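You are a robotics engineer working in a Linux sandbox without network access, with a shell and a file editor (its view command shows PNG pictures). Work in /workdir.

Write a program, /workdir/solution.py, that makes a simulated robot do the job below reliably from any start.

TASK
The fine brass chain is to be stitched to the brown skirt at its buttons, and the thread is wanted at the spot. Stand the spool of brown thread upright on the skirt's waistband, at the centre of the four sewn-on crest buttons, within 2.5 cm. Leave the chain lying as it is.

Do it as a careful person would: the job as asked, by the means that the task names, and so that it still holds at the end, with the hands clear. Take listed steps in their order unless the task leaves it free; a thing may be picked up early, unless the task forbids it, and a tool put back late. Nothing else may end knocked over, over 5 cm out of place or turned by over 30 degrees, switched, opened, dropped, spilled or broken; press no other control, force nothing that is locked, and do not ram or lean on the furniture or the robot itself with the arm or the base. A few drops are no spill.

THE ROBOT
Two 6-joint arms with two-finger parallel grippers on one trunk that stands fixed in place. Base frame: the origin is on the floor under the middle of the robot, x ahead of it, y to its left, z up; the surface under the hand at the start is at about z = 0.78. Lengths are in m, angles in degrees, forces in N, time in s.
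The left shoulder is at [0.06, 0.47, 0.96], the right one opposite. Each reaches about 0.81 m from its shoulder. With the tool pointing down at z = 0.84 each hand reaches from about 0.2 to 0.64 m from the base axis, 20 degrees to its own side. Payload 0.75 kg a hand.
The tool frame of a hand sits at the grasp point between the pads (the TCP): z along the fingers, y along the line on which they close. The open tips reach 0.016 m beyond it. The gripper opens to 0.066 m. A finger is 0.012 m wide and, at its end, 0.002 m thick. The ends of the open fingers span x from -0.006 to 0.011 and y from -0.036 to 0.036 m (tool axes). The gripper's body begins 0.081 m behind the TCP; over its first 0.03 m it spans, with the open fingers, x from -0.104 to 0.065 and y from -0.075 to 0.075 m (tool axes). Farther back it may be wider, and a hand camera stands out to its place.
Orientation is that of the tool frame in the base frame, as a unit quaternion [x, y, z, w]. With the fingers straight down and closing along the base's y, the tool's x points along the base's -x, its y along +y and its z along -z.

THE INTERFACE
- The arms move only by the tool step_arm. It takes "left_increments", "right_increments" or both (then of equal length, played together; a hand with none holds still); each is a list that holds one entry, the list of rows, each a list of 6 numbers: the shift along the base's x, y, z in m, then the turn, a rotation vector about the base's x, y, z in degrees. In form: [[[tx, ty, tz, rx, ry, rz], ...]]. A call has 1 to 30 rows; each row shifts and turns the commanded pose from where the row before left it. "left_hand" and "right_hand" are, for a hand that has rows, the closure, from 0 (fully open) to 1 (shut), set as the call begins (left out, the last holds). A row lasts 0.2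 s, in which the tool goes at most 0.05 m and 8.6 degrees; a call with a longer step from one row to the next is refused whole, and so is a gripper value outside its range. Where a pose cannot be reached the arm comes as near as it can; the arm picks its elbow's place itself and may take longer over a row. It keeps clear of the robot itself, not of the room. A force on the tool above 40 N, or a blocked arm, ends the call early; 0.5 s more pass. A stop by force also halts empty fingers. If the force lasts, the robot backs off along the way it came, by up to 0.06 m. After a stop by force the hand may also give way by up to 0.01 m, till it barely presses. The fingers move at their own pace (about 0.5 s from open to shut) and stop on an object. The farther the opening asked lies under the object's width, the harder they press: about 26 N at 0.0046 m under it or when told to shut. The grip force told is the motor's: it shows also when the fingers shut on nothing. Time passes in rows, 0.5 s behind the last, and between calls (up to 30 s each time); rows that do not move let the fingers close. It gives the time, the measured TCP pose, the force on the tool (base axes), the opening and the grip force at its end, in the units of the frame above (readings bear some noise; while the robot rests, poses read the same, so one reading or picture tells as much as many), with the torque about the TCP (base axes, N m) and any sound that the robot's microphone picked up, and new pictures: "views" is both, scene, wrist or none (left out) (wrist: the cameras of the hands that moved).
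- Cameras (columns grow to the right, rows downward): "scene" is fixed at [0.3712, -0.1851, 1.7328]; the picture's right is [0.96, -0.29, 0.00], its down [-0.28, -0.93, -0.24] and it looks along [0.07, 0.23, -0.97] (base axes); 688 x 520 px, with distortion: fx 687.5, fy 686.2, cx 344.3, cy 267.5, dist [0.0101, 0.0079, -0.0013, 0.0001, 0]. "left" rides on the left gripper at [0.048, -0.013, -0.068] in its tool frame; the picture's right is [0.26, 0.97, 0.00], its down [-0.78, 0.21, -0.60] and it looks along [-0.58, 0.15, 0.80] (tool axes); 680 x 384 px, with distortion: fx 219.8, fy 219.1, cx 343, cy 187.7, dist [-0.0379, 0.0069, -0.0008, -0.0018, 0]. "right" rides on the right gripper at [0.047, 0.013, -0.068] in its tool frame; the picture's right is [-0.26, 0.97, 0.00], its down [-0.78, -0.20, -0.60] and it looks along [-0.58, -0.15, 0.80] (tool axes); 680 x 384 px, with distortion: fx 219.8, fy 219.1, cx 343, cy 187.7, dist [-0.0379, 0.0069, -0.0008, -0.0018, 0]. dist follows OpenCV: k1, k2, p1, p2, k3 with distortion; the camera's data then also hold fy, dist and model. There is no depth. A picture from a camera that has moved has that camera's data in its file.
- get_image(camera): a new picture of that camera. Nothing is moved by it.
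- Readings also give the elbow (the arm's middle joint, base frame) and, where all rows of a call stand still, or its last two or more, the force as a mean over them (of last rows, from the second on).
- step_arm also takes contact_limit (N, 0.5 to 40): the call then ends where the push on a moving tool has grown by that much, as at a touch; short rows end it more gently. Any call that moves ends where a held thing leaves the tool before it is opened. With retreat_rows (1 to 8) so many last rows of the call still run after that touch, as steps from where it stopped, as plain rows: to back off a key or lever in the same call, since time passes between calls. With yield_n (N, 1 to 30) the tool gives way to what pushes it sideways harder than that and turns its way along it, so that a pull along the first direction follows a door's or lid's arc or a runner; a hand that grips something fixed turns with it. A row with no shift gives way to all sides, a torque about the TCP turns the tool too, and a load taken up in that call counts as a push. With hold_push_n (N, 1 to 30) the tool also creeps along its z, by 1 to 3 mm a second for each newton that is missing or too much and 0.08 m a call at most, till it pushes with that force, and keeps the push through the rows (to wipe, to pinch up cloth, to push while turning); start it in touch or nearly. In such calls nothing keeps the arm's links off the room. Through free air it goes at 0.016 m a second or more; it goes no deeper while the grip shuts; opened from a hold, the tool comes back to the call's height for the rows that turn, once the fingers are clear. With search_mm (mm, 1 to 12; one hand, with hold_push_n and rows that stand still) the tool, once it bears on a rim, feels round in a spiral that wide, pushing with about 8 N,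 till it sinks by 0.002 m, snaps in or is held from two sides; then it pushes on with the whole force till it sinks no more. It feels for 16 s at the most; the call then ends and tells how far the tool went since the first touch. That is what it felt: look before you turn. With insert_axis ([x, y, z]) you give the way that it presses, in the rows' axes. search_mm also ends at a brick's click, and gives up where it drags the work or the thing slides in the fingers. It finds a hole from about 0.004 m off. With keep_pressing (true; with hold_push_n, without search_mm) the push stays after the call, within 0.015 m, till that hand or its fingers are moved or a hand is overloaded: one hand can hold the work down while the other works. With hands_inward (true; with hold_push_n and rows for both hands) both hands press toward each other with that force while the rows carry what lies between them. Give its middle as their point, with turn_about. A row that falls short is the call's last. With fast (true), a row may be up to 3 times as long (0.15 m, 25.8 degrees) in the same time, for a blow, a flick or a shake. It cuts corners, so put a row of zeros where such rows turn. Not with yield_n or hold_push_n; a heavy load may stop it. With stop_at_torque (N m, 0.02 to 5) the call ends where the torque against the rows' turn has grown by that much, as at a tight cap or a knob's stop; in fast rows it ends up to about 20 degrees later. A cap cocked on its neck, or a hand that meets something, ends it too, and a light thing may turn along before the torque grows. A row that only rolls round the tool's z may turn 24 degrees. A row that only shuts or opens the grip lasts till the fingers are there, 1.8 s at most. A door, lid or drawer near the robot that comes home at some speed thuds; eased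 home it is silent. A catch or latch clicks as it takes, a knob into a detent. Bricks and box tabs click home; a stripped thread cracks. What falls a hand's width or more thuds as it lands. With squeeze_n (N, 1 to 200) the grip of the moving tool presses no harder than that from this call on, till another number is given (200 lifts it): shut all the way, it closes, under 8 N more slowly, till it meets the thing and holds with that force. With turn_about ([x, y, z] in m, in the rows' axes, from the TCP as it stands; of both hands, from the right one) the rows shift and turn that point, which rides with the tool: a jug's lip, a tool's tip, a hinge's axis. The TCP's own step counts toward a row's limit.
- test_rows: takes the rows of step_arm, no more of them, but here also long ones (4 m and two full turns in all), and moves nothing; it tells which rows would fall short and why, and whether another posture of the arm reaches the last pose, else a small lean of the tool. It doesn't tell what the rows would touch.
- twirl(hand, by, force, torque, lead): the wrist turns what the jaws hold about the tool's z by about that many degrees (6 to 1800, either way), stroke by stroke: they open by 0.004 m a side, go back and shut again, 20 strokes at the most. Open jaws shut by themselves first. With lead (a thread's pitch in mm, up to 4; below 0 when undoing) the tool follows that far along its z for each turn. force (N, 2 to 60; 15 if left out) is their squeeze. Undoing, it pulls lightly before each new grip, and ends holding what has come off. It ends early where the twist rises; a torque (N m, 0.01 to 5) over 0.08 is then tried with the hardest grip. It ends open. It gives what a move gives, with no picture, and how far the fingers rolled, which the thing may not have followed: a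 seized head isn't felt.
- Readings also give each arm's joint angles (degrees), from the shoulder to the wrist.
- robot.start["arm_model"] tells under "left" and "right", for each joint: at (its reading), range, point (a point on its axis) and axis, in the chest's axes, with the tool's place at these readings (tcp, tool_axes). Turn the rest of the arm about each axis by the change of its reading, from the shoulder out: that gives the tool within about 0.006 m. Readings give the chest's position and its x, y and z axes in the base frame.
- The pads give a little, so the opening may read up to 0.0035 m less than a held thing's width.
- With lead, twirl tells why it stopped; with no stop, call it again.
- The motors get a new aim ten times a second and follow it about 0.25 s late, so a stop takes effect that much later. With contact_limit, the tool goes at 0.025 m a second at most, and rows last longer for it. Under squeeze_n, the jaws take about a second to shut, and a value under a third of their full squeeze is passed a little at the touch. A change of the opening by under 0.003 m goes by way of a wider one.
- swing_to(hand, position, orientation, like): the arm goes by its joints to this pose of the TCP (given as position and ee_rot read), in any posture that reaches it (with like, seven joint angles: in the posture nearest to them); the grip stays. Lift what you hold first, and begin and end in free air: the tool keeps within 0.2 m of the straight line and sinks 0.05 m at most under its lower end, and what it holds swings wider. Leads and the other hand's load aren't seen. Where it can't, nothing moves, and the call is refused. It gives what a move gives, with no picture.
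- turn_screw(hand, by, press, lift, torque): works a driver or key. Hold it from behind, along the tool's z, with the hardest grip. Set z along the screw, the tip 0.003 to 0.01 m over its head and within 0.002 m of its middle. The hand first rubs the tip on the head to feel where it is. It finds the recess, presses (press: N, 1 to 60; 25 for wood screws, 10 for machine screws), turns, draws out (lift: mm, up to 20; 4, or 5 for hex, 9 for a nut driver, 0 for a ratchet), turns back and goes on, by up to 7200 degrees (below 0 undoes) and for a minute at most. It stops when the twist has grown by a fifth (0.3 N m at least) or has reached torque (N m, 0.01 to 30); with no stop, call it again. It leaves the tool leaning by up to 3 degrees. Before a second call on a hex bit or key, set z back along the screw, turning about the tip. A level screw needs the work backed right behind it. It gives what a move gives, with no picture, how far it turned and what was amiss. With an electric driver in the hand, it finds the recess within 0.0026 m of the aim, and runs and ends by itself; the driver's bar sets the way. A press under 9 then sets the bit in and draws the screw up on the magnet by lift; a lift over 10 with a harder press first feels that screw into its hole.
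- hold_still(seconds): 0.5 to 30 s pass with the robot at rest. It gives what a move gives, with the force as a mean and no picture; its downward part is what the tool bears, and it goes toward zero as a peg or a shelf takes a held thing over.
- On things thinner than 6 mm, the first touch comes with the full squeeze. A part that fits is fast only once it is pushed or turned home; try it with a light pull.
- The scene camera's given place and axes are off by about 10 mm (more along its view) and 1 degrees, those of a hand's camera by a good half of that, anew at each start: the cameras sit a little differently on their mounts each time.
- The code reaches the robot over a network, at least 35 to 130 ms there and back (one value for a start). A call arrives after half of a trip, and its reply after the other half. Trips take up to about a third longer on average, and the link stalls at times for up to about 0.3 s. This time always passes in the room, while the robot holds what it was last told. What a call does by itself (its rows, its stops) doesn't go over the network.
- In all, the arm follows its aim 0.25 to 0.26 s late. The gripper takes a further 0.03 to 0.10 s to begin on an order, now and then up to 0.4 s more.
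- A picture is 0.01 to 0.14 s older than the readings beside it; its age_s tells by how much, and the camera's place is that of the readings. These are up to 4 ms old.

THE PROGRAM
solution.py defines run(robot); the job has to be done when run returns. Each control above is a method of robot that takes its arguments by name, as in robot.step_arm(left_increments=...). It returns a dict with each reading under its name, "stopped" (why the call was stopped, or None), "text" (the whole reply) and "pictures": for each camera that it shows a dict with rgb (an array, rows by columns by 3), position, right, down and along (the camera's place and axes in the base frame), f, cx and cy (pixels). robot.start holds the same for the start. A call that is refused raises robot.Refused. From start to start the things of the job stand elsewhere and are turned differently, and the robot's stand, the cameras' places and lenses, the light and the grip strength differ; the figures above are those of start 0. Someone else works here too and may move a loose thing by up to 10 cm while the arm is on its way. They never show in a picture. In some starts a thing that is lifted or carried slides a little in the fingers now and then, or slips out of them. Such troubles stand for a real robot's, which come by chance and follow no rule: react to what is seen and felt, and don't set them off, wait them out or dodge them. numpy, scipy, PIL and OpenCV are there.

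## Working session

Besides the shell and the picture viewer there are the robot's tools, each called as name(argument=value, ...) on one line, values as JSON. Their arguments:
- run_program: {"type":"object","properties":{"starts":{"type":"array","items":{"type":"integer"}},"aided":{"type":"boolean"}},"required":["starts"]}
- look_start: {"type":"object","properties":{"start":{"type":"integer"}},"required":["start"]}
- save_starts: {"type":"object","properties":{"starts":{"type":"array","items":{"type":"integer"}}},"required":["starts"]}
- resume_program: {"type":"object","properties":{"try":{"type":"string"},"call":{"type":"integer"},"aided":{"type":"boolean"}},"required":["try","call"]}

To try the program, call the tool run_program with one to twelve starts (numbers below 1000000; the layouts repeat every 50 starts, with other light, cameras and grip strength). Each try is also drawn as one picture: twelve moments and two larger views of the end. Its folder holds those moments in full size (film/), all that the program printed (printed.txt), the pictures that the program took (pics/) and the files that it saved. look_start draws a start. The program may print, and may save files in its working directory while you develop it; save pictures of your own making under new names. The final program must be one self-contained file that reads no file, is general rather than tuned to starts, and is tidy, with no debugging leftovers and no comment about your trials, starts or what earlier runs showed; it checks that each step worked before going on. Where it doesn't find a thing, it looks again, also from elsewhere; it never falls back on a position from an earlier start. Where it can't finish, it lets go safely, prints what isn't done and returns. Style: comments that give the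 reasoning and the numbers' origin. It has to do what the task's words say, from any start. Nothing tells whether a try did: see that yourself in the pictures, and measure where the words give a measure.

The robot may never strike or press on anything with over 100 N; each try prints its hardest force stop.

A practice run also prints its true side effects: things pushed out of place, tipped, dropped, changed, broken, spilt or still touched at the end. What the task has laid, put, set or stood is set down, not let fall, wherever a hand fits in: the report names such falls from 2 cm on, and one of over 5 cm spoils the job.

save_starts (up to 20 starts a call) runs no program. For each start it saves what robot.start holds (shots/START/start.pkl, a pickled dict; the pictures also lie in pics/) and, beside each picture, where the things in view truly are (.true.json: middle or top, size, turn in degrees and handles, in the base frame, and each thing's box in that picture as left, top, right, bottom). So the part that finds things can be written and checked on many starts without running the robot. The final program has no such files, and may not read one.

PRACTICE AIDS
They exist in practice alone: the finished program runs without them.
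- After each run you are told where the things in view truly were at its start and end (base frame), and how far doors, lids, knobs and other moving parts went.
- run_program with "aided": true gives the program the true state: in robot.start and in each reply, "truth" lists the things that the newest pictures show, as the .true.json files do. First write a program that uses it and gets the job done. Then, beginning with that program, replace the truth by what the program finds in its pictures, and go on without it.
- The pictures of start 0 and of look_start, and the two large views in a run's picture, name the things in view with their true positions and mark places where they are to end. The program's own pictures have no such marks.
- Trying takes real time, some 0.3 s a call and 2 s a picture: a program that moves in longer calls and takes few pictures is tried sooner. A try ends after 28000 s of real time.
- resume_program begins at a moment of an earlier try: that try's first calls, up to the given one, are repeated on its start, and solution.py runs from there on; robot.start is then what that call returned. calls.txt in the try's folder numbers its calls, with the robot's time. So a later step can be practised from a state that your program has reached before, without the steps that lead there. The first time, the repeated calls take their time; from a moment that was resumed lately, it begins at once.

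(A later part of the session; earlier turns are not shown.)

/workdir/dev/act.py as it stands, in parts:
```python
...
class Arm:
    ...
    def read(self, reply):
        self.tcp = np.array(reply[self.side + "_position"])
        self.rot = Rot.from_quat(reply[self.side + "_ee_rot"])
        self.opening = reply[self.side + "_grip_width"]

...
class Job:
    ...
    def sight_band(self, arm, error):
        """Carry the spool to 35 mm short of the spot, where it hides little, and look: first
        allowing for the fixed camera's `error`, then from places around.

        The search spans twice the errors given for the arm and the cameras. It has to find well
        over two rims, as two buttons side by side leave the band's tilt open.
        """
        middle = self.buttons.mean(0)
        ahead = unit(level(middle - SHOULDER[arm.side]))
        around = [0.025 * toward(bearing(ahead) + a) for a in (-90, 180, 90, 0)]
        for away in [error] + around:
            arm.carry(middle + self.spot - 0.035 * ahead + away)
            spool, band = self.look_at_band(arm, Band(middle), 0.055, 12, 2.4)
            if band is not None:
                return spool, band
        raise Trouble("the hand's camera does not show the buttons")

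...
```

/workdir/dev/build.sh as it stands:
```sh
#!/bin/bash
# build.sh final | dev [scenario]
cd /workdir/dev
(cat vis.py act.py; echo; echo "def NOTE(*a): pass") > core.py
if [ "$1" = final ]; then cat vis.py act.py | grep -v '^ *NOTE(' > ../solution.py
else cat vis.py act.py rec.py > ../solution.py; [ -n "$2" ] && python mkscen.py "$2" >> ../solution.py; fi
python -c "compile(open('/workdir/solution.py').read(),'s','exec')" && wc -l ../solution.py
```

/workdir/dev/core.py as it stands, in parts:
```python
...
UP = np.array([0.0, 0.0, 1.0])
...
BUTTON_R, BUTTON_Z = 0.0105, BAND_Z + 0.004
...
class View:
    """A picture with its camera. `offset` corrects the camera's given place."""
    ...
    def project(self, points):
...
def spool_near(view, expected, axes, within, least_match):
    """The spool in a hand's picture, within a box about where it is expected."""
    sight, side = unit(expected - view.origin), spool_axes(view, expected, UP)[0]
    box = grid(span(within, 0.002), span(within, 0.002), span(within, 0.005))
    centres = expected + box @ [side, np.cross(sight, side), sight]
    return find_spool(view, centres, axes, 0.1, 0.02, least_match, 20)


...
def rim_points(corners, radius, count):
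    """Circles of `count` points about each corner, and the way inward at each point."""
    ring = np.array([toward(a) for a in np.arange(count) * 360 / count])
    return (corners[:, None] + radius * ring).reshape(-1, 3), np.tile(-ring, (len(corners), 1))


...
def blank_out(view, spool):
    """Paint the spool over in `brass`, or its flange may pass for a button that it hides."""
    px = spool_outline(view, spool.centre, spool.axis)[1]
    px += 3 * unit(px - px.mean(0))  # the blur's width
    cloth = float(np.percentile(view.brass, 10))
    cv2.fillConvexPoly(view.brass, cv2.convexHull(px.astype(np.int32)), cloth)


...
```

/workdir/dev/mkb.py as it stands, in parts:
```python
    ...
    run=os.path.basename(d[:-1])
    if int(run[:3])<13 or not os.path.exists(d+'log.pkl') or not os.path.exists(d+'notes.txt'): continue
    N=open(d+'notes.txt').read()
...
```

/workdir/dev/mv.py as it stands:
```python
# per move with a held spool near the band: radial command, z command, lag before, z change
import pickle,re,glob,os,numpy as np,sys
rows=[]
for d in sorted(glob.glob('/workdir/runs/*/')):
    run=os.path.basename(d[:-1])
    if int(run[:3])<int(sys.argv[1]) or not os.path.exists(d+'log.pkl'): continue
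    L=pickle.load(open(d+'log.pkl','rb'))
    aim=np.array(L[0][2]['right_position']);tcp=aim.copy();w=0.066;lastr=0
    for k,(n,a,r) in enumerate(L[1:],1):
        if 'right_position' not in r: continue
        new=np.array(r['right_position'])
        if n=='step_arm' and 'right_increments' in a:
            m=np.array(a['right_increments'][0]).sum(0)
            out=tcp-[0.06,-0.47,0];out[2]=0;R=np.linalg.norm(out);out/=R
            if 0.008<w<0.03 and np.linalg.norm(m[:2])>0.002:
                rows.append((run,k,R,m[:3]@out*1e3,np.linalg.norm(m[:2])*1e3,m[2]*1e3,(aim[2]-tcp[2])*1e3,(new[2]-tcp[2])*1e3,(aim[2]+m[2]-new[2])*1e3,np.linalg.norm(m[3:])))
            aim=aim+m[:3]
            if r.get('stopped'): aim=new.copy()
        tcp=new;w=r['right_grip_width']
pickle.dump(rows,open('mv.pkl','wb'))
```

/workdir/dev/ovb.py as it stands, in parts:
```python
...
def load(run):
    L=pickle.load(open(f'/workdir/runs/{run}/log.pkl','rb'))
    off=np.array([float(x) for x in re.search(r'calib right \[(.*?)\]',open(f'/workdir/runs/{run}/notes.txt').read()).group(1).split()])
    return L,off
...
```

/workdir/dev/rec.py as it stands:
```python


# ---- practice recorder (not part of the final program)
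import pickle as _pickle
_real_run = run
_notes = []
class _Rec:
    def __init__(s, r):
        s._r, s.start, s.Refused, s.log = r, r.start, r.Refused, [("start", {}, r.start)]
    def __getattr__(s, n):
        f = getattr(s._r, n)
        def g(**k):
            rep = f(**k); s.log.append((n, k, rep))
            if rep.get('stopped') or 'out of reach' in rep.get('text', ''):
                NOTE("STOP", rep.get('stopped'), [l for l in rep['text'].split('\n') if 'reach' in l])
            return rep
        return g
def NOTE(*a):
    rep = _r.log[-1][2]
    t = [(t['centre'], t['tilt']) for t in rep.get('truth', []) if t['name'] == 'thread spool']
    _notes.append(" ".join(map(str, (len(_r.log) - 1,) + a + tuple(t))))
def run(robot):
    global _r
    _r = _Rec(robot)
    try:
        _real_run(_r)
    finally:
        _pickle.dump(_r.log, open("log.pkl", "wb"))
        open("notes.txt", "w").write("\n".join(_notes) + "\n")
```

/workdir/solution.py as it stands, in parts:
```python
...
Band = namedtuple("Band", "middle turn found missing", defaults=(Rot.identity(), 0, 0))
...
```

View /workdir/runs/032_start32/film.png

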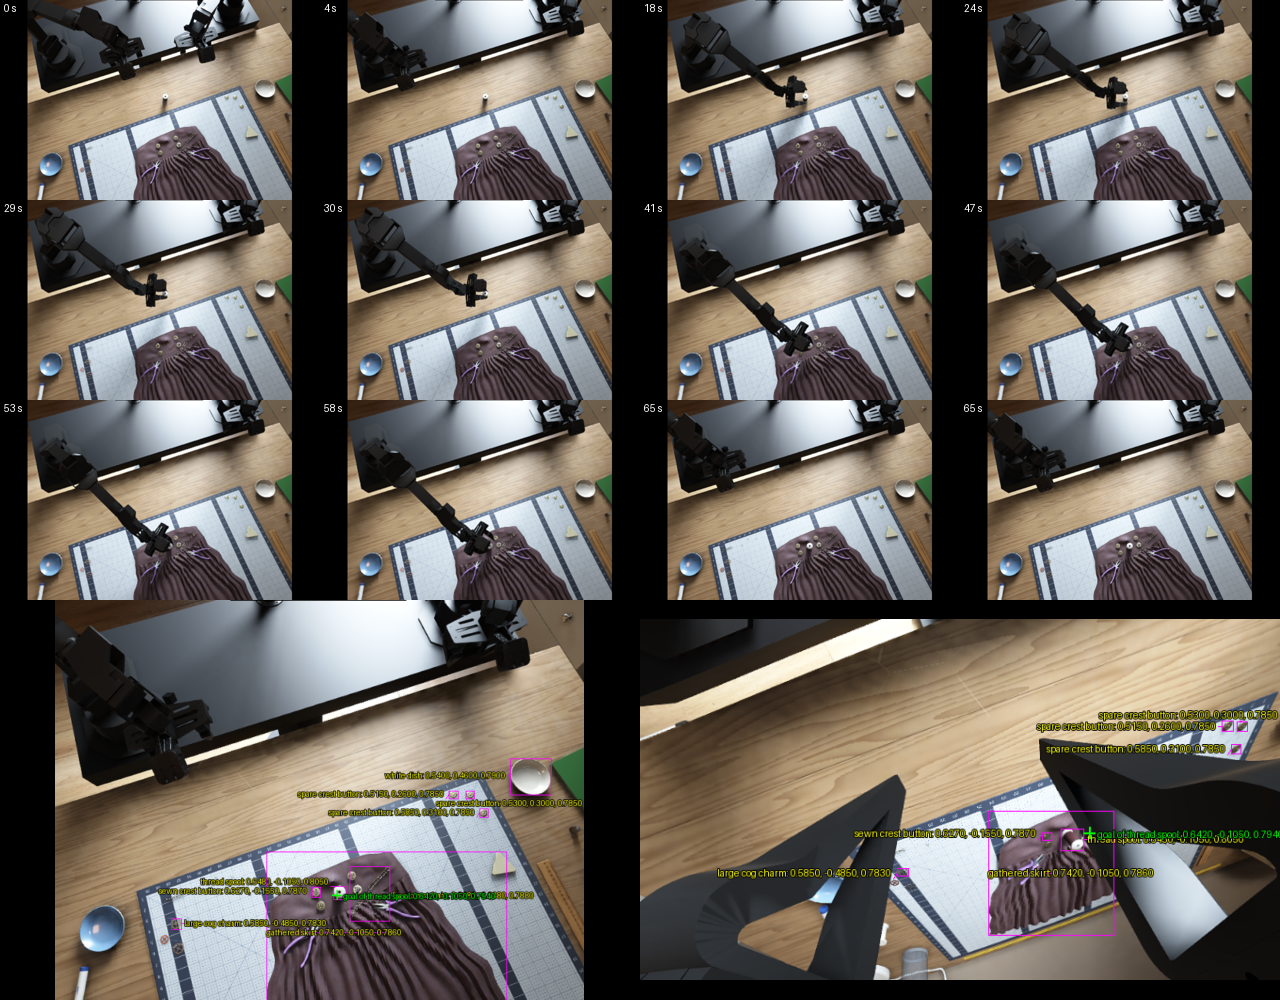

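```bash
cd /workdir/dev; python - <<'E'
s=open('act.py').read()
s=s.replace('''        The search spans twice the errors given for the arm and the cameras. It has to find well
        over two rims, as two buttons side by side leave the band's tilt open.
''','''        The search spans twice the errors of the fixed camera and the arm, 35 mm together and
        6 degrees. It has to find well over two rims, as two buttons leave the band's tilt open.
''').replace("Band(middle), 0.055, 12, 2.4","Band(middle), 0.07, 12, 2.4")
open('act.py','w').write(s)
E
cat mkscen.py; tail -30 ../runs/029_start0/solution.py | head -12; grep -n "SCEN" ../runs/02[789]_start0/solution.py | head
```

```text
import sys,geo
# start: (x, y, tilt axis heading relative to the hand's heading (0 roll, 90 pitch), tilt angle[, side[, lean]])
S=eval(sys.argv[1])
T={tuple([t for t in geo.truth(i%50) if t['name']=='thread spool'][0]['centre'][:2]):(v+('right',45)[len(v)-4:]) for i,v in S.items()}
print(f'''

_SCEN = {T}
def _real_run(robot):
    c = [t for t in robot.start["truth"] if t["name"] == "thread spool"][0]["centre"]
    x, y, h, a, side, lean = _SCEN[min(_SCEN, key=lambda k: abs(k[0] - c[0]) + abs(k[1] - c[1]))]
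    job = Job(robot); arm = job.arms[side]
    for _ in range(3):
        try:
            job.clear_hands()
            spool = job.survey()
            job.pick_up(spool, Grip(side, easy_heading(side, spool.centre), 45))
            break
        except Trouble as t:
            NOTE("setup", t)
    if lean != 45:
        arm.carry(np.array([0.33, y, 0]))
        arm.swing(np.array([0.33, y, 0]), -SIDE[side] * lean, 45)
        arm.swing(np.array([x, y, 0]), -SIDE[side] * lean, 45)
    else:
        arm.carry(np.array([x, y, 0]))
    roll = h == 999
    h = np.radians(heading_of(arm.aim_rot) + h)
    if roll:
        arm.shift(np.array([0, 0, -0.002 - 0.5 * (arm.aim[2] - arm.tcp[2])]), rot_about(arm.aim_rot.apply(UP), a))
        arm.grip(0.45)
        arm.shift(-0.05 * arm.aim_rot.apply(UP))
        arm.shift(np.zeros(3), rot_about(arm.aim_rot.apply(UP), -a))
    elif a:
        arm.shift(np.array([0, 0, -0.002 - 0.7 * (arm.aim[2] - arm.tcp[2])]), Rot.from_rotvec(a * np.array([np.cos(h), np.sin(h), 0]), degrees=True))
        arm.grip(0.0)
    else:
        job.set_on_table(arm)
    NOTE("SCENARIO READY")
    job.run()
''')
    if lean != 45:
        arm.carry(np.array([0.33, y, 0]))
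        arm.swing(np.array([0.33, y, 0]), -SIDE[side] * lean, 45)
        arm.swing(np.array([x, y, 0]), -SIDE[side] * lean, 45)
    else:
        arm.carry(np.array([x, y, 0]))
    roll = h == 999
    h = np.radians(heading_of(arm.aim_rot) + h)
    if roll:
        arm.shift(np.array([0, 0, -0.002 - 0.5 * (arm.aim[2] - arm.tcp[2])]), rot_about(arm.aim_rot.apply(UP), a))
        arm.grip(0.45)
        arm.shift(-0.05 * arm.aim_rot.apply(UP))
../runs/027_start0/solution.py:1103:_SCEN = {(0.42, 0.136): (0.6, -0.1, 0, 50, 'right', 45), (0.443, -0.079): (0.66, -0.16, 0, -50, 'right', 45), (0.338, -0.028): (0.4, -0.05, 0, 50, 'right', 45), (0.339, 0.045): (0.45, -0.2, 0, -50, 'right', 45)}
../runs/027_start0/solution.py:1106:    x, y, h, a, side, lean = _SCEN[min(_SCEN, key=lambda k: abs(k[0] - c[0]) + abs(k[1] - c[1]))]
../runs/027_start0/solution.py:1128:    NOTE("SCENARIO READY")
../runs/028_start0/solution.py:1103:_SCEN = {(0.42, 0.136): (0.61, -0.1, 999, 80, 'right', 45), (0.443, -0.079): (0.66, -0.16, 999, -80, 'right', 45), (0.338, -0.028): (0.4, -0.05, 90, 70, 'right', 45), (0.339, 0.045): (0.45, -0.15, 999, -80, 'right', 45)}
../runs/028_start0/solution.py:1106:    x, y, h, a, side, lean = _SCEN[min(_SCEN, key=lambda k: abs(k[0] - c[0]) + abs(k[1] - c[1]))]
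../runs/028_start0/solution.py:1134:    NOTE("SCENARIO READY")
../runs/029_start0/solution.py:1107:_SCEN = {(0.42, 0.136): (0.61, -0.1, 999, 80, 'right', 45), (0.338, -0.028): (0.61, -0.12, 999, 80, 'right', 45), (0.339, 0.045): (0.52, -0.1, 999, 75, 'right', 45)}
../runs/029_start0/solution.py:1110:    x, y, h, a, side, lean = _SCEN[min(_SCEN, key=lambda k: abs(k[0] - c[0]) + abs(k[1] - c[1]))]
../runs/029_start0/solution.py:1138:    NOTE("SCENARIO READY")
```

```bash
cd /workdir/dev; ./build.sh dev; cat > patch_blind.py <<'E'

_refind, _n = refind_buttons, [0]
def refind_buttons(*a):
    _n[0] += 1
    r = _refind(*a)
    return r if _n[0] > 7 else None
E
cat patch_blind.py >> ../solution.py
```

```text
1152 ../solution.py
```

run_program(starts=[132,107], aided=true)

```text
start 132: the program ran to its end; ended at 211 s after 113 calls; force stops 0; side effects: none; picture: runs/033_start132/film.png
truly, at the start (base frame, m): thread spool middle [0.416, -0.04, 0.801], turned 128.0 degrees; gathered skirt middle [0.742, -0.105, 0.786], its own corners [[0.598, 0.048, 0.789], [0.614, -0.261, 0.789], [0.997, -0.377, 0.783], [0.99, 0.156, 0.783]], 100% lying open; fine brass chain middle [0.668, -0.038, 0.788]; spare crest button middle [0.515, 0.26, 0.785], turned 40.0 degrees; sewn crest button middle [0.627, -0.155, 0.787], turned -93.0 degrees; sewn crest button middle [0.62, -0.061, 0.786], turned -89.0 degrees; spare crest button middle [0.53, 0.3, 0.785], turned -70.0 degrees; sewn crest button middle [0.661, -0.154, 0.786], turned -97.0 degrees; sewn crest button middle [0.655, -0.059, 0.786], turned -58.0 degrees; spare crest button middle [0.585, 0.31, 0.785], turned -150.0 degrees; chain-nose pliers grip middle [0.714, -0.221, 0.788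], turned to 20.8 degrees (shut 21.0, open 0.0); chain-nose pliers middle [0.73, -0.205, 0.787], turned 135.0 degrees; large cog charm middle [0.585, -0.485, 0.783], turned -90.0 degrees; chain-nose pliers middle [0.714, 0.014, 0.788], turned -103.0 degrees
truly, at the end (base frame, m): thread spool middle [0.649, -0.104, 0.805], turned 93.0 degrees; gathered skirt middle [0.742, -0.105, 0.786], its own corners [[0.598, 0.048, 0.789], [0.614, -0.261, 0.789], [0.997, -0.377, 0.783], [0.99, 0.156, 0.783]], 100% lying open; fine brass chain middle [0.668, -0.038, 0.788]; spare crest button middle [0.515, 0.26, 0.785], turned 40.0 degrees; spare crest button middle [0.53, 0.3, 0.785], turned -70.0 degrees; white dish middle [0.54, 0.46, 0.79], turned -90.0 degrees; spare crest button middle [0.585, 0.31, 0.785], turned -150.0 degrees; large cog charm middle [0.585, -0.485, 0.783], turned -90.0 degrees; sewn crest button middle [0.627, -0.155, 0.787], turned -93.0 degrees
truly, parts that move: chain-nose pliers grip turns from 21 (shut) to 0 (open) degrees: 20.8 at the start, 20.8 to 20.8 on the way, 20.8 at the end; chain-nose pliers grip turns from 21 (shut) to 0 (open) degrees: 20.8 at the start, 20.8 to 20.8 on the way, 20.8 at the end; chain-nose pliers grip turns from 17 (shut) to 0 (open) degrees: 17 at the start, 17 to 17 on the way, 17 at the end
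Trouble: the hand's camera does not show the buttons.
Done: the spool stands 8 mm from the buttons' centre.

start 107: the program ran to its end; ended at 217 s after 115 calls; force stops 0; side effects: none; picture: runs/033_start107/film.png
truly, at the start (base frame, m): thread spool middle [0.392, 0.01, 0.801], turned -137.0 degrees; gathered skirt middle [0.742, -0.105, 0.786], its own corners [[0.598, 0.048, 0.789], [0.614, -0.262, 0.789], [0.997, -0.377, 0.783], [0.99, 0.156, 0.783]], 100% lying open; fine brass chain middle [0.668, -0.038, 0.788]; spare crest button middle [0.515, 0.26, 0.785], turned 40.0 degrees; sewn crest button middle [0.627, -0.155, 0.787], turned -93.0 degrees; sewn crest button middle [0.62, -0.061, 0.786], turned -89.0 degrees; sewn crest button middle [0.661, -0.154, 0.786], turned -97.0 degrees; spare crest button middle [0.53, 0.3, 0.785], turned -70.0 degrees; sewn crest button middle [0.655, -0.059, 0.786], turned -58.0 degrees; spare crest button middle [0.585, 0.31, 0.785], turned -150.0 degrees; chain-nose pliers grip middle [0.714, -0.222, 0.788], turned to 20.8 degrees (shut 21.0, open 0.0); chain-nose pliers middle [0.73, -0.205, 0.787], turned 135.0 degrees; chain-nose pliers middle [0.714, 0.014, 0.788], turned -103.0 degrees; chain-nose pliers grip middle [0.735, 0.011, 0.788], turned to 17.0 degrees (shut 17.0, open 0.0); large cog charm middle [0.585, -0.485, 0.783], turned -90.0 degrees; gridded craft mat middle [0.785, -0.1, 0.781], turned -90.0 degrees
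truly, at the end (base frame, m): thread spool middle [0.649, -0.107, 0.805], turned -165.0 degrees; gathered skirt middle [0.742, -0.105, 0.786], its own corners [[0.598, 0.048, 0.789], [0.614, -0.262, 0.789], [0.997, -0.377, 0.783], [0.99, 0.156, 0.783]], 100% lying open; fine brass chain middle [0.668, -0.038, 0.788]; spare crest button middle [0.515, 0.26, 0.785], turned 40.0 degrees; spare crest button middle [0.53, 0.3, 0.785], turned -70.0 degrees; spare crest button middle [0.585, 0.31, 0.785], turned -150.0 degrees; white dish middle [0.54, 0.46, 0.79], turned -90.0 degrees; large cog charm middle [0.585, -0.485, 0.783], turned -90.0 degrees; sewn crest button middle [0.627, -0.155, 0.787], turned -93.0 degrees
truly, parts that move: chain-nose pliers grip turns from 21 (shut) to 0 (open) degrees: 20.8 at the start, 20.8 to 20.8 on the way, 20.8 at the end; chain-nose pliers grip turns from 17 (shut) to 0 (open) degrees: 17 at the start, 17 to 17 on the way, 17 at the end; chain-nose pliers grip turns from 21 (shut) to 0 (open) degrees: 20.8 at the start, 20.8 to 20.8 on the way, 20.8 at the end
Trouble: the spool is no longer where it was seen.
Trouble: the hand's camera does not show the buttons.
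Done: the spool stands 7 mm from the buttons' centre.
```

```bash
cd /workdir; for s in 132 107; do echo "== $s"; grep -E "^[0-9]+ (leg|buttons|place|down|STOP)" runs/033_start$s/notes.txt | sed -E 's/leg \[[^]]*\]/leg/; s/turn \[0. 0. 0.\]//; s/  */ /g' | cut -c1-130; done
```

```text
== 132
23 leg 0.009 ([0.494, -0.079, 0.844], 2)
24 leg -0.0 ([0.572, -0.115, 0.835], 2)
25 leg -0.003 ([0.644, -0.15, 0.831], 3)
26 buttons 2.25 0.92 [ 0.6253 -0.0856 0.7697] [-10. 1.7 5.8] ([0.645, -0.15, 0.831], 3)
27 leg -0.002 ([0.656, -0.179, 0.828], 2)
28 buttons 2.0 2.0 [ 0.6816 -0.1139 0.7754] [-8.3 8.2 3. ] ([0.657, -0.178, 0.831], 2)
29 leg -0.005 ([0.631, -0.17, 0.828], 2)
30 buttons 2.0 1.33 [ 0.6081 -0.0731 0.7552] [-2.1 -7.9 -6.1] ([0.631, -0.17, 0.828], 2)
31 leg 0.008 ([0.636, -0.135, 0.834], 2)
32 buttons 2.54 1.21 [ 0.628 -0.0852 0.7718] [-9.1 -2.4 5.7] ([0.636, -0.134, 0.834], 2)
33 leg -0.002 ([0.665, -0.136, 0.832], 3)
34 buttons 1.96 1.92 [ 0.6625 -0.0864 0.771 ] [-12.5 0.6 2.9] ([0.665, -0.136, 0.832], 3)
38 leg -0.002 ([0.579, -0.133, 0.852], 5)
39 leg 0.005 ([0.487, -0.132, 0.857], 4)
40 leg 0.012 ([0.392, -0.125, 0.861], 4)
55 down -8.7 11 5 ([0.396, -0.129, 0.802], 3)
83 leg 0.007 ([0.482, -0.137, 0.844], 4)
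84 leg -0.001 ([0.569, -0.146, 0.839], 5)
85 leg -0.003 ([0.65, -0.153, 0.833], 5)
86 buttons 1.92 1.5 [ 0.6485 -0.0818 0.7643] [-10.4 -6.9 -16.3] ([0.65, -0.152, 0.834], 5)
87 leg -0.008 ([0.654, -0.173, 0.826], 4)
88 buttons 2.21 1.79 [ 0.6773 -0.1188 0.7836] [-12.7 8.3 5.5] ([0.654, -0.173, 0.826], 4)
89 leg -0.004 ([0.629, -0.169, 0.824], 4)
90 buttons 2.04 1.96 [ 0.6157 -0.0823 0.7662] [-8.3 0.2 7. ] ([0.629, -0.169, 0.824], 4)
91 leg 0.008 ([0.636, -0.137, 0.83], 5)
92 buttons 2.71 1.0 [ 0.6265 -0.0855 0.772 ] [-9. -1.9 5.8] ([0.637, -0.137, 0.83], 5)
92 place [ 10.2 30.8 -24.3] 5.3 ([0.637, -0.137, 0.83], 5)
94 buttons 2.29 0.62 [ 0.6342 -0.0885 0.7758] [-9.5 -2. 5.2] ([0.647, -0.103, 0.832], 5)
94 place [ 3.1 -2.7 -27.5] 5.6 ([0.647, -0.103, 0.832], 5)
96 buttons 2.62 1.08 [ 0.6314 -0.0857 0.7763] [-9.3 -2.4 5.1] ([0.647, -0.103, 0.817], 5)
96 place [ 0.6 -2.8 -11.4] 6.0 ([0.647, -0.103, 0.817], 5)
102 down -0.2 4 -2 ([0.65, -0.104, 0.805], 5)
== 107
36 leg 0.011 ([0.476, -0.073, 0.844], 2)
37 leg -0.001 ([0.547, -0.097, 0.834], 2)
38 leg -0.004 ([0.615, -0.116, 0.838], 4)
39 buttons 3.54 0.46 [ 0.6431 -0.1191 0.7817] [ 2.8 4.7 -2.8] ([0.617, -0.116, 0.838], 4)
40 leg 0.0 ([0.622, -0.123, 0.839], 5)
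41 buttons 3.71 0.29 [ 0.6433 -0.1193 0.7825] [ 2.8 4.7 -3. ] ([0.622, -0.123, 0.839], 5)
42 leg -0.002 ([0.589, -0.123, 0.832], 2)
43 buttons 2.58 1.42 [ 0.6429 -0.1164 0.784 ] [ 3.7 4.4 -2.2] ([0.589, -0.123, 0.832], 1)
44 leg 0.008 ([0.595, -0.084, 0.845], 4)
45 buttons 3.21 0.79 [ 0.6408 -0.12 0.7782] [ 2.7 4.7 -2.7] ([0.595, -0.084, 0.845], 4)
46 leg -0.002 ([0.626, -0.083, 0.845], 5)
47 buttons 3.33 0.17 [ 0.6423 -0.1216 0.7794] [ 2.9 4.9 -2.5] ([0.627, -0.083, 0.845], 5)
51 leg 0.002 ([0.539, -0.095, 0.853], 1)
52 leg 0.009 ([0.448, -0.099, 0.859], 1)
53 leg 0.015 ([0.355, -0.1, 0.863], 1)
63 down 5.6 13 7 ([0.351, -0.099, 0.801], 0)
87 leg 0.008 ([0.439, -0.105, 0.84], 1)
88 leg 0.0 ([0.528, -0.113, 0.834], 2)
89 leg -0.004 ([0.618, -0.119, 0.838], 4)
90 buttons 3.71 0.29 [ 0.644 -0.1191 0.7817] [ 3. 4.2 -2.7] ([0.619, -0.119, 0.838], 4)
91 leg 0.001 ([0.622, -0.12, 0.839], 5)
92 buttons 3.75 0.25 [ 0.644 -0.1191 0.7818] [ 2.9 4.4 -2.9] ([0.622, -0.121, 0.839], 5)
93 leg -0.004 ([0.587, -0.122, 0.832], 4)
94 buttons 2.46 1.54 [ 0.6439 -0.1163 0.7832] [ 3.6 4.3 -2.6] ([0.586, -0.122, 0.832], 4)
94 place [ 60.2 14.1 -27.2] 1.8 ([0.586, -0.122, 0.832], 4)
96 buttons 2.71 0.29 [ 0.6435 -0.1139 0.7872] [ 3.8 4.6 -0.9] ([0.649, -0.107, 0.84], 5)
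96 place [ -1.1 -0.6 -34.7] 2.5 ([0.649, -0.107, 0.84], 5)
98 buttons 2.88 0.58 [ 0.6445 -0.115 0.7879] [ 3.4 5. -1.5] ([0.649, -0.106, 0.823], 6)
98 place [ -1.9 -0.9 -17.7] 3.3 ([0.649, -0.106, 0.823], 6)
104 down -0.3 9 3 ([0.65, -0.106, 0.805], 6)
```

```bash
cd /workdir/dev; python mv.py 15; python - <<'E'
import pickle,numpy as np
A=np.array([r[2:] for r in pickle.load(open('mv.pkl','rb'))])
m=(A[:,1]<-8)&(abs(A[:,3])<30)
Rend=A[:,0]+A[:,1]/1e3
for lo,hi in ((0.3,0.4),(0.4,0.45),(0.45,0.5),(0.5,0.55),(0.55,0.6),(0.6,0.65),(0.65,0.75)):
    k=m&(Rend>=lo)&(Rend<hi); print(lo,hi,sorted(A[k,6].round().astype(int).tolist()))
E
grep -E "survey|pick|held" ../runs/033_start132/notes.txt | cut -c1-140 | head -12
sed -i "s/if int(run\[:3\])<13 or/if int(run[:3])<int(sys.argv[1]) or/; s/^import pickle,re,glob,os/import sys,pickle,re,glob,os/; s/^out=\[\]/out=[e for e in pickle.load(open('bset.pkl','rb')) if int(e['run'][:3])<int(sys.argv[1])]/" mkb.py; python mkb.py 32; python - <<'E'
import pickle,numpy as np,cv2
S=[e for e in pickle.load(open('/workdir/dev/bset.pkl','rb')) if e['run']=='033_start132' and e['k'] in (26,28,30,32,34,86,88,90)]
ims=[]
for e in S:
    im=cv2.resize(e['pic']['rgb'][:200,40:640,::-1],None,fx=1.5,fy=1.5,interpolation=cv2.INTER_CUBIC);cv2.putText(im,str(e['k']),(5,20),0,.6,(0,255,255),2);ims.append(im)
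cv2.imwrite('/workdir/dev/z.png',np.vstack([np.hstack(ims[i:i+2]) for i in range(0,8,2)]))
E
```

```text
0.3 0.4 []
0.4 0.45 [8, 10]
0.45 0.5 [5, 8, 10, 11, 11, 12, 13, 14]
0.5 0.55 [11, 12, 12, 15, 15, 16, 16, 18, 19, 20]
0.55 0.6 [12, 16, 22, 23, 23, 24, 25]
0.6 0.65 [9, 11, 16, 17, 18, 20, 20, 21, 21, 22, 22, 22, 24, 24, 24, 24, 24, 24, 25, 25, 25, 26, 26, 27, 28]
0.65 0.75 [25, 26, 26, 26, 27, 27, 27, 27, 27, 28, 28, 28, 28, 29, 29, 30, 30, 30]
3 survey [ 0.429 -0.039  0.803] [ 0. -0.  1.] 0.78 [ 0.657 -0.106  0.788] [0.008 0.001 0.   ] 0.2374 [[0.36, 0.1], [0.36, -0.1]] ([0.416, -0
7 pick [ 0.382 -0.031  0.772] [-0.05  0.11  0.99] 0.9 miss [30.9 43.2 84.5] ([0.416, -0.04, 0.801], 0)
9 pick [ 0.379 -0.014  0.789] [-0.05  0.05  1.  ] 0.75 miss [-25.7   9.6  48.4] ([0.416, -0.04, 0.801], 0)
11 pick [ 0.388 -0.012  0.791] [-0.05  0.07  1.  ] 0.82 miss [-8.6 -9.7  1.4] ([0.416, -0.04, 0.801], 0)
13 pick [ 0.39  -0.015  0.79 ] [-0.05  0.08  1.  ] 0.82 miss [ 3.  -4.1 -2.3] ([0.416, -0.04, 0.801], 0)
15 pick [ 0.389 -0.016  0.789] [-0.05  0.08  1.  ] 0.84 miss [ 3.1  1.7 -1.1] ([0.416, -0.04, 0.801], 0)
17 pick [ 0.389 -0.015  0.789] [-0.05  0.08  1.  ] 0.85 miss [ 1.6  2.3 -0.9] ([0.416, -0.04, 0.801], 0)
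21 held [ 0.007  -0.0025  0.007 ] [-0.75  0.09 -0.66] 0.68 0.0227 ([0.415, -0.044, 0.834], 1)
26 held [ 0.0061 -0.0024  0.0046] [-0.73  0.12 -0.68] 0.7 0.0221 ([0.645, -0.15, 0.831], 3)
28 held [ 0.0065 -0.0025  0.0044] [-0.73  0.12 -0.68] 0.69 0.0221 ([0.657, -0.178, 0.831], 2)
30 held [ 0.0065 -0.0025  0.0043] [-0.73  0.12 -0.68] 0.63 0.0221 ([0.631, -0.17, 0.828], 2)
32 held [ 0.0063 -0.0025  0.0048] [-0.73  0.12 -0.68] 0.64 0.0221 ([0.636, -0.134, 0.834], 2)
032_start32 3; 032_start80 3; 032_start81 3; 032_start82 3; 032_start83 3; 032_start84 3; 033_start107 10; 033_start132 11; 192
```

View /workdir/dev/z.png

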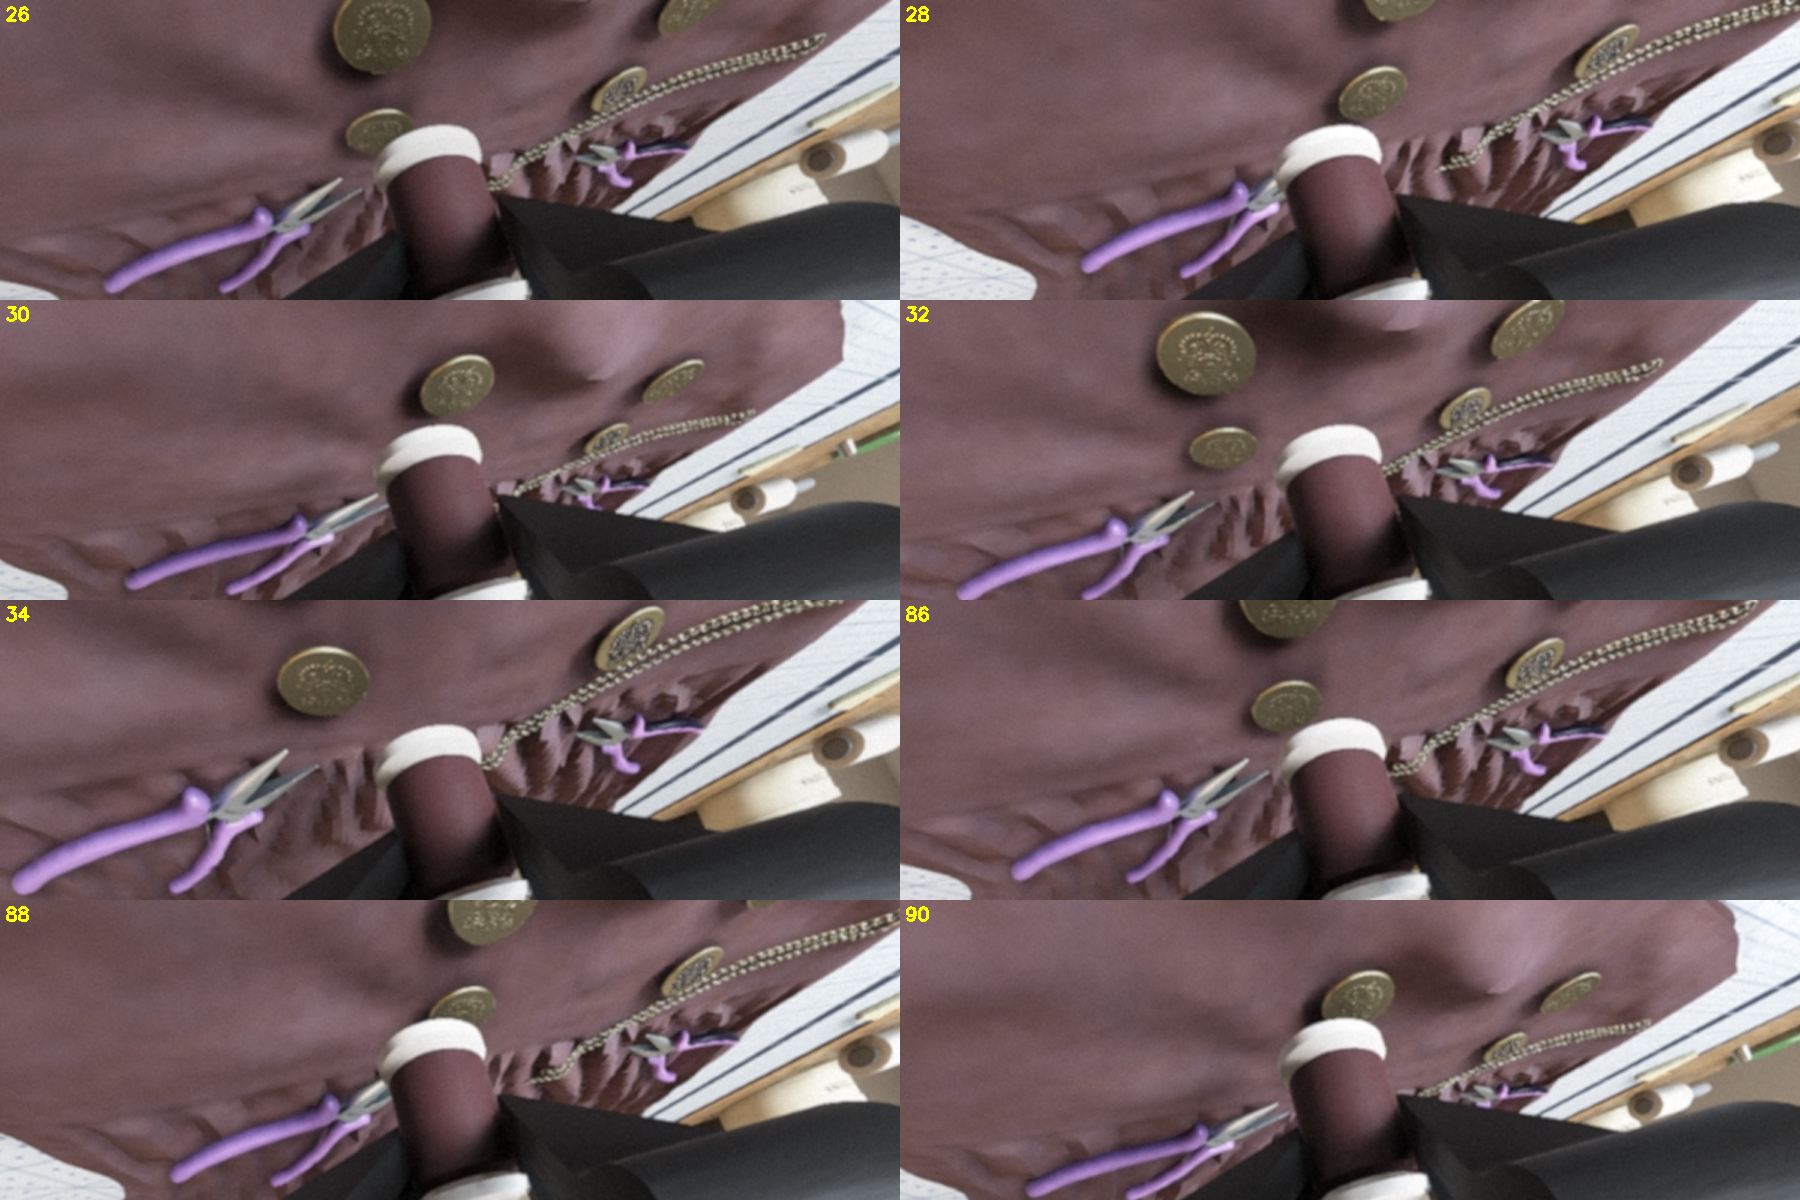

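```bash
cd /workdir/dev; python - <<'E'
import pickle,numpy as np,cv2
from core import *
S=pickle.load(open('bset.pkl','rb'))
T=np.array([(0.627,-0.155),(0.661,-0.154),(0.655,-0.059),(0.620,-0.061)]);T-=T.mean(0)
seen=set();D=[]
for e in S:
    if e['run'] in seen: continue
    seen.add(e['run']); c=(e['b']-e['b'].mean(0))[:,:2]
    a=np.arctan2((T[:,0]*c[:,1]-T[:,1]*c[:,0]).sum(),(T*c).sum()); R=np.array([[np.cos(a),-np.sin(a)],[np.sin(a),np.cos(a)]])
    d=(c@R-T)*1e3; D.append(d)
    if e['run'][:3]>'030': print(e['run'],d.round(1).tolist())
D=np.array(D);print('mean',D.mean(0).round(1).tolist(),'sd',D.std(0).round(1).tolist(),'max',abs(D).max(0).round(1).tolist())
ims=[]
for e in S:
  if e['run']=='033_start132' and e['k'] in (26,30,32,90):
    v=View(e['pic'],e['off']);b=e['b'];t=Rot.from_rotvec([-9,-2,5.7],degrees=True)
    blank_out(v,spool_near(v,e['tcp']+e['rot'].apply([0.008,0,0.007]),[UP],0.012,0.3))
    f=refind_buttons(v,b,Band(np.array([0.624,-0.084,0.771]),t),0.015,6,0);print(e['k'],f.found,f.missing,f.middle,f.turn.as_rotvec(degrees=True))
    im=cv2.resize(cv2.cvtColor(np.clip((v.brass+0.15)/0.4*255,0,255).astype(np.uint8),cv2.COLOR_GRAY2BGR),None,fx=2.5,fy=2.5)
    for p in v.project(f.middle+f.turn.apply(rim_points(b-b.mean(0),BUTTON_R,24)[0])): cv2.circle(im,tuple(((p+.5)*2.5-.5).round().astype(int).tolist()),1,(0,0,255),-1)
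    ims.append(im[:380,500:1400])
cv2.imwrite('z.png',np.vstack([np.hstack(ims[i:i+2]) for i in range(0,4,2)]))
E
```

```text
031_start32 [[0.1, 0.2], [0.1, 0.3], [-0.1, -0.7], [-0.1, 0.2]]
032_start32 [[0.1, 0.2], [0.1, 0.3], [-0.1, -0.7], [-0.1, 0.2]]
032_start80 [[0.1, 1.1], [0.1, 0.5], [-0.1, -1.6], [-0.1, -0.0]]
032_start81 [[-0.3, 0.5], [0.7, -0.5], [-0.2, -0.5], [-0.2, 0.5]]
032_start82 [[0.1, 0.3], [0.1, -0.2], [-0.1, -0.3], [-0.1, 0.2]]
032_start83 [[-0.4, -1.4], [0.6, -1.1], [-0.1, 0.9], [-0.1, 1.6]]
032_start84 [[-0.2, -0.4], [0.8, -1.6], [0.2, 0.4], [-0.8, 1.6]]
033_start107 [[0.5, 0.8], [-0.5, 0.3], [-0.0, -0.8], [-0.0, -0.3]]
033_start132 [[0.2, -0.7], [0.2, -0.9], [-0.2, 0.2], [-0.2, 1.4]]
mean [[0.1, 0.2], [0.2, -0.2], [-0.2, -0.5], [-0.1, 0.5]] sd [[0.3, 0.7], [0.4, 0.6], [0.3, 0.7], [0.3, 0.6]] max [[1.7, 1.7], [1.2, 1.6], [1.0, 1.9], [1.0, 2.6]]
26 2.2916666666666665 0.875 [ 0.62541471 -0.08555738  0.76965325] [-9.93139092  1.18766268  5.8050353 ]
30 2.0416666666666665 1.9583333333333333 [ 0.61511692 -0.08397439  0.76839835] [-9.15828025 -2.40031235  6.43787482]
32 2.5 1.25 [ 0.62789758 -0.08525181  0.77185889] [-9.10268853 -2.35580651  5.69683344]
90 2.0 2.0 [ 0.61504795 -0.08348885  0.76755619] [-8.8433382  -0.80371806  6.68212269]
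```

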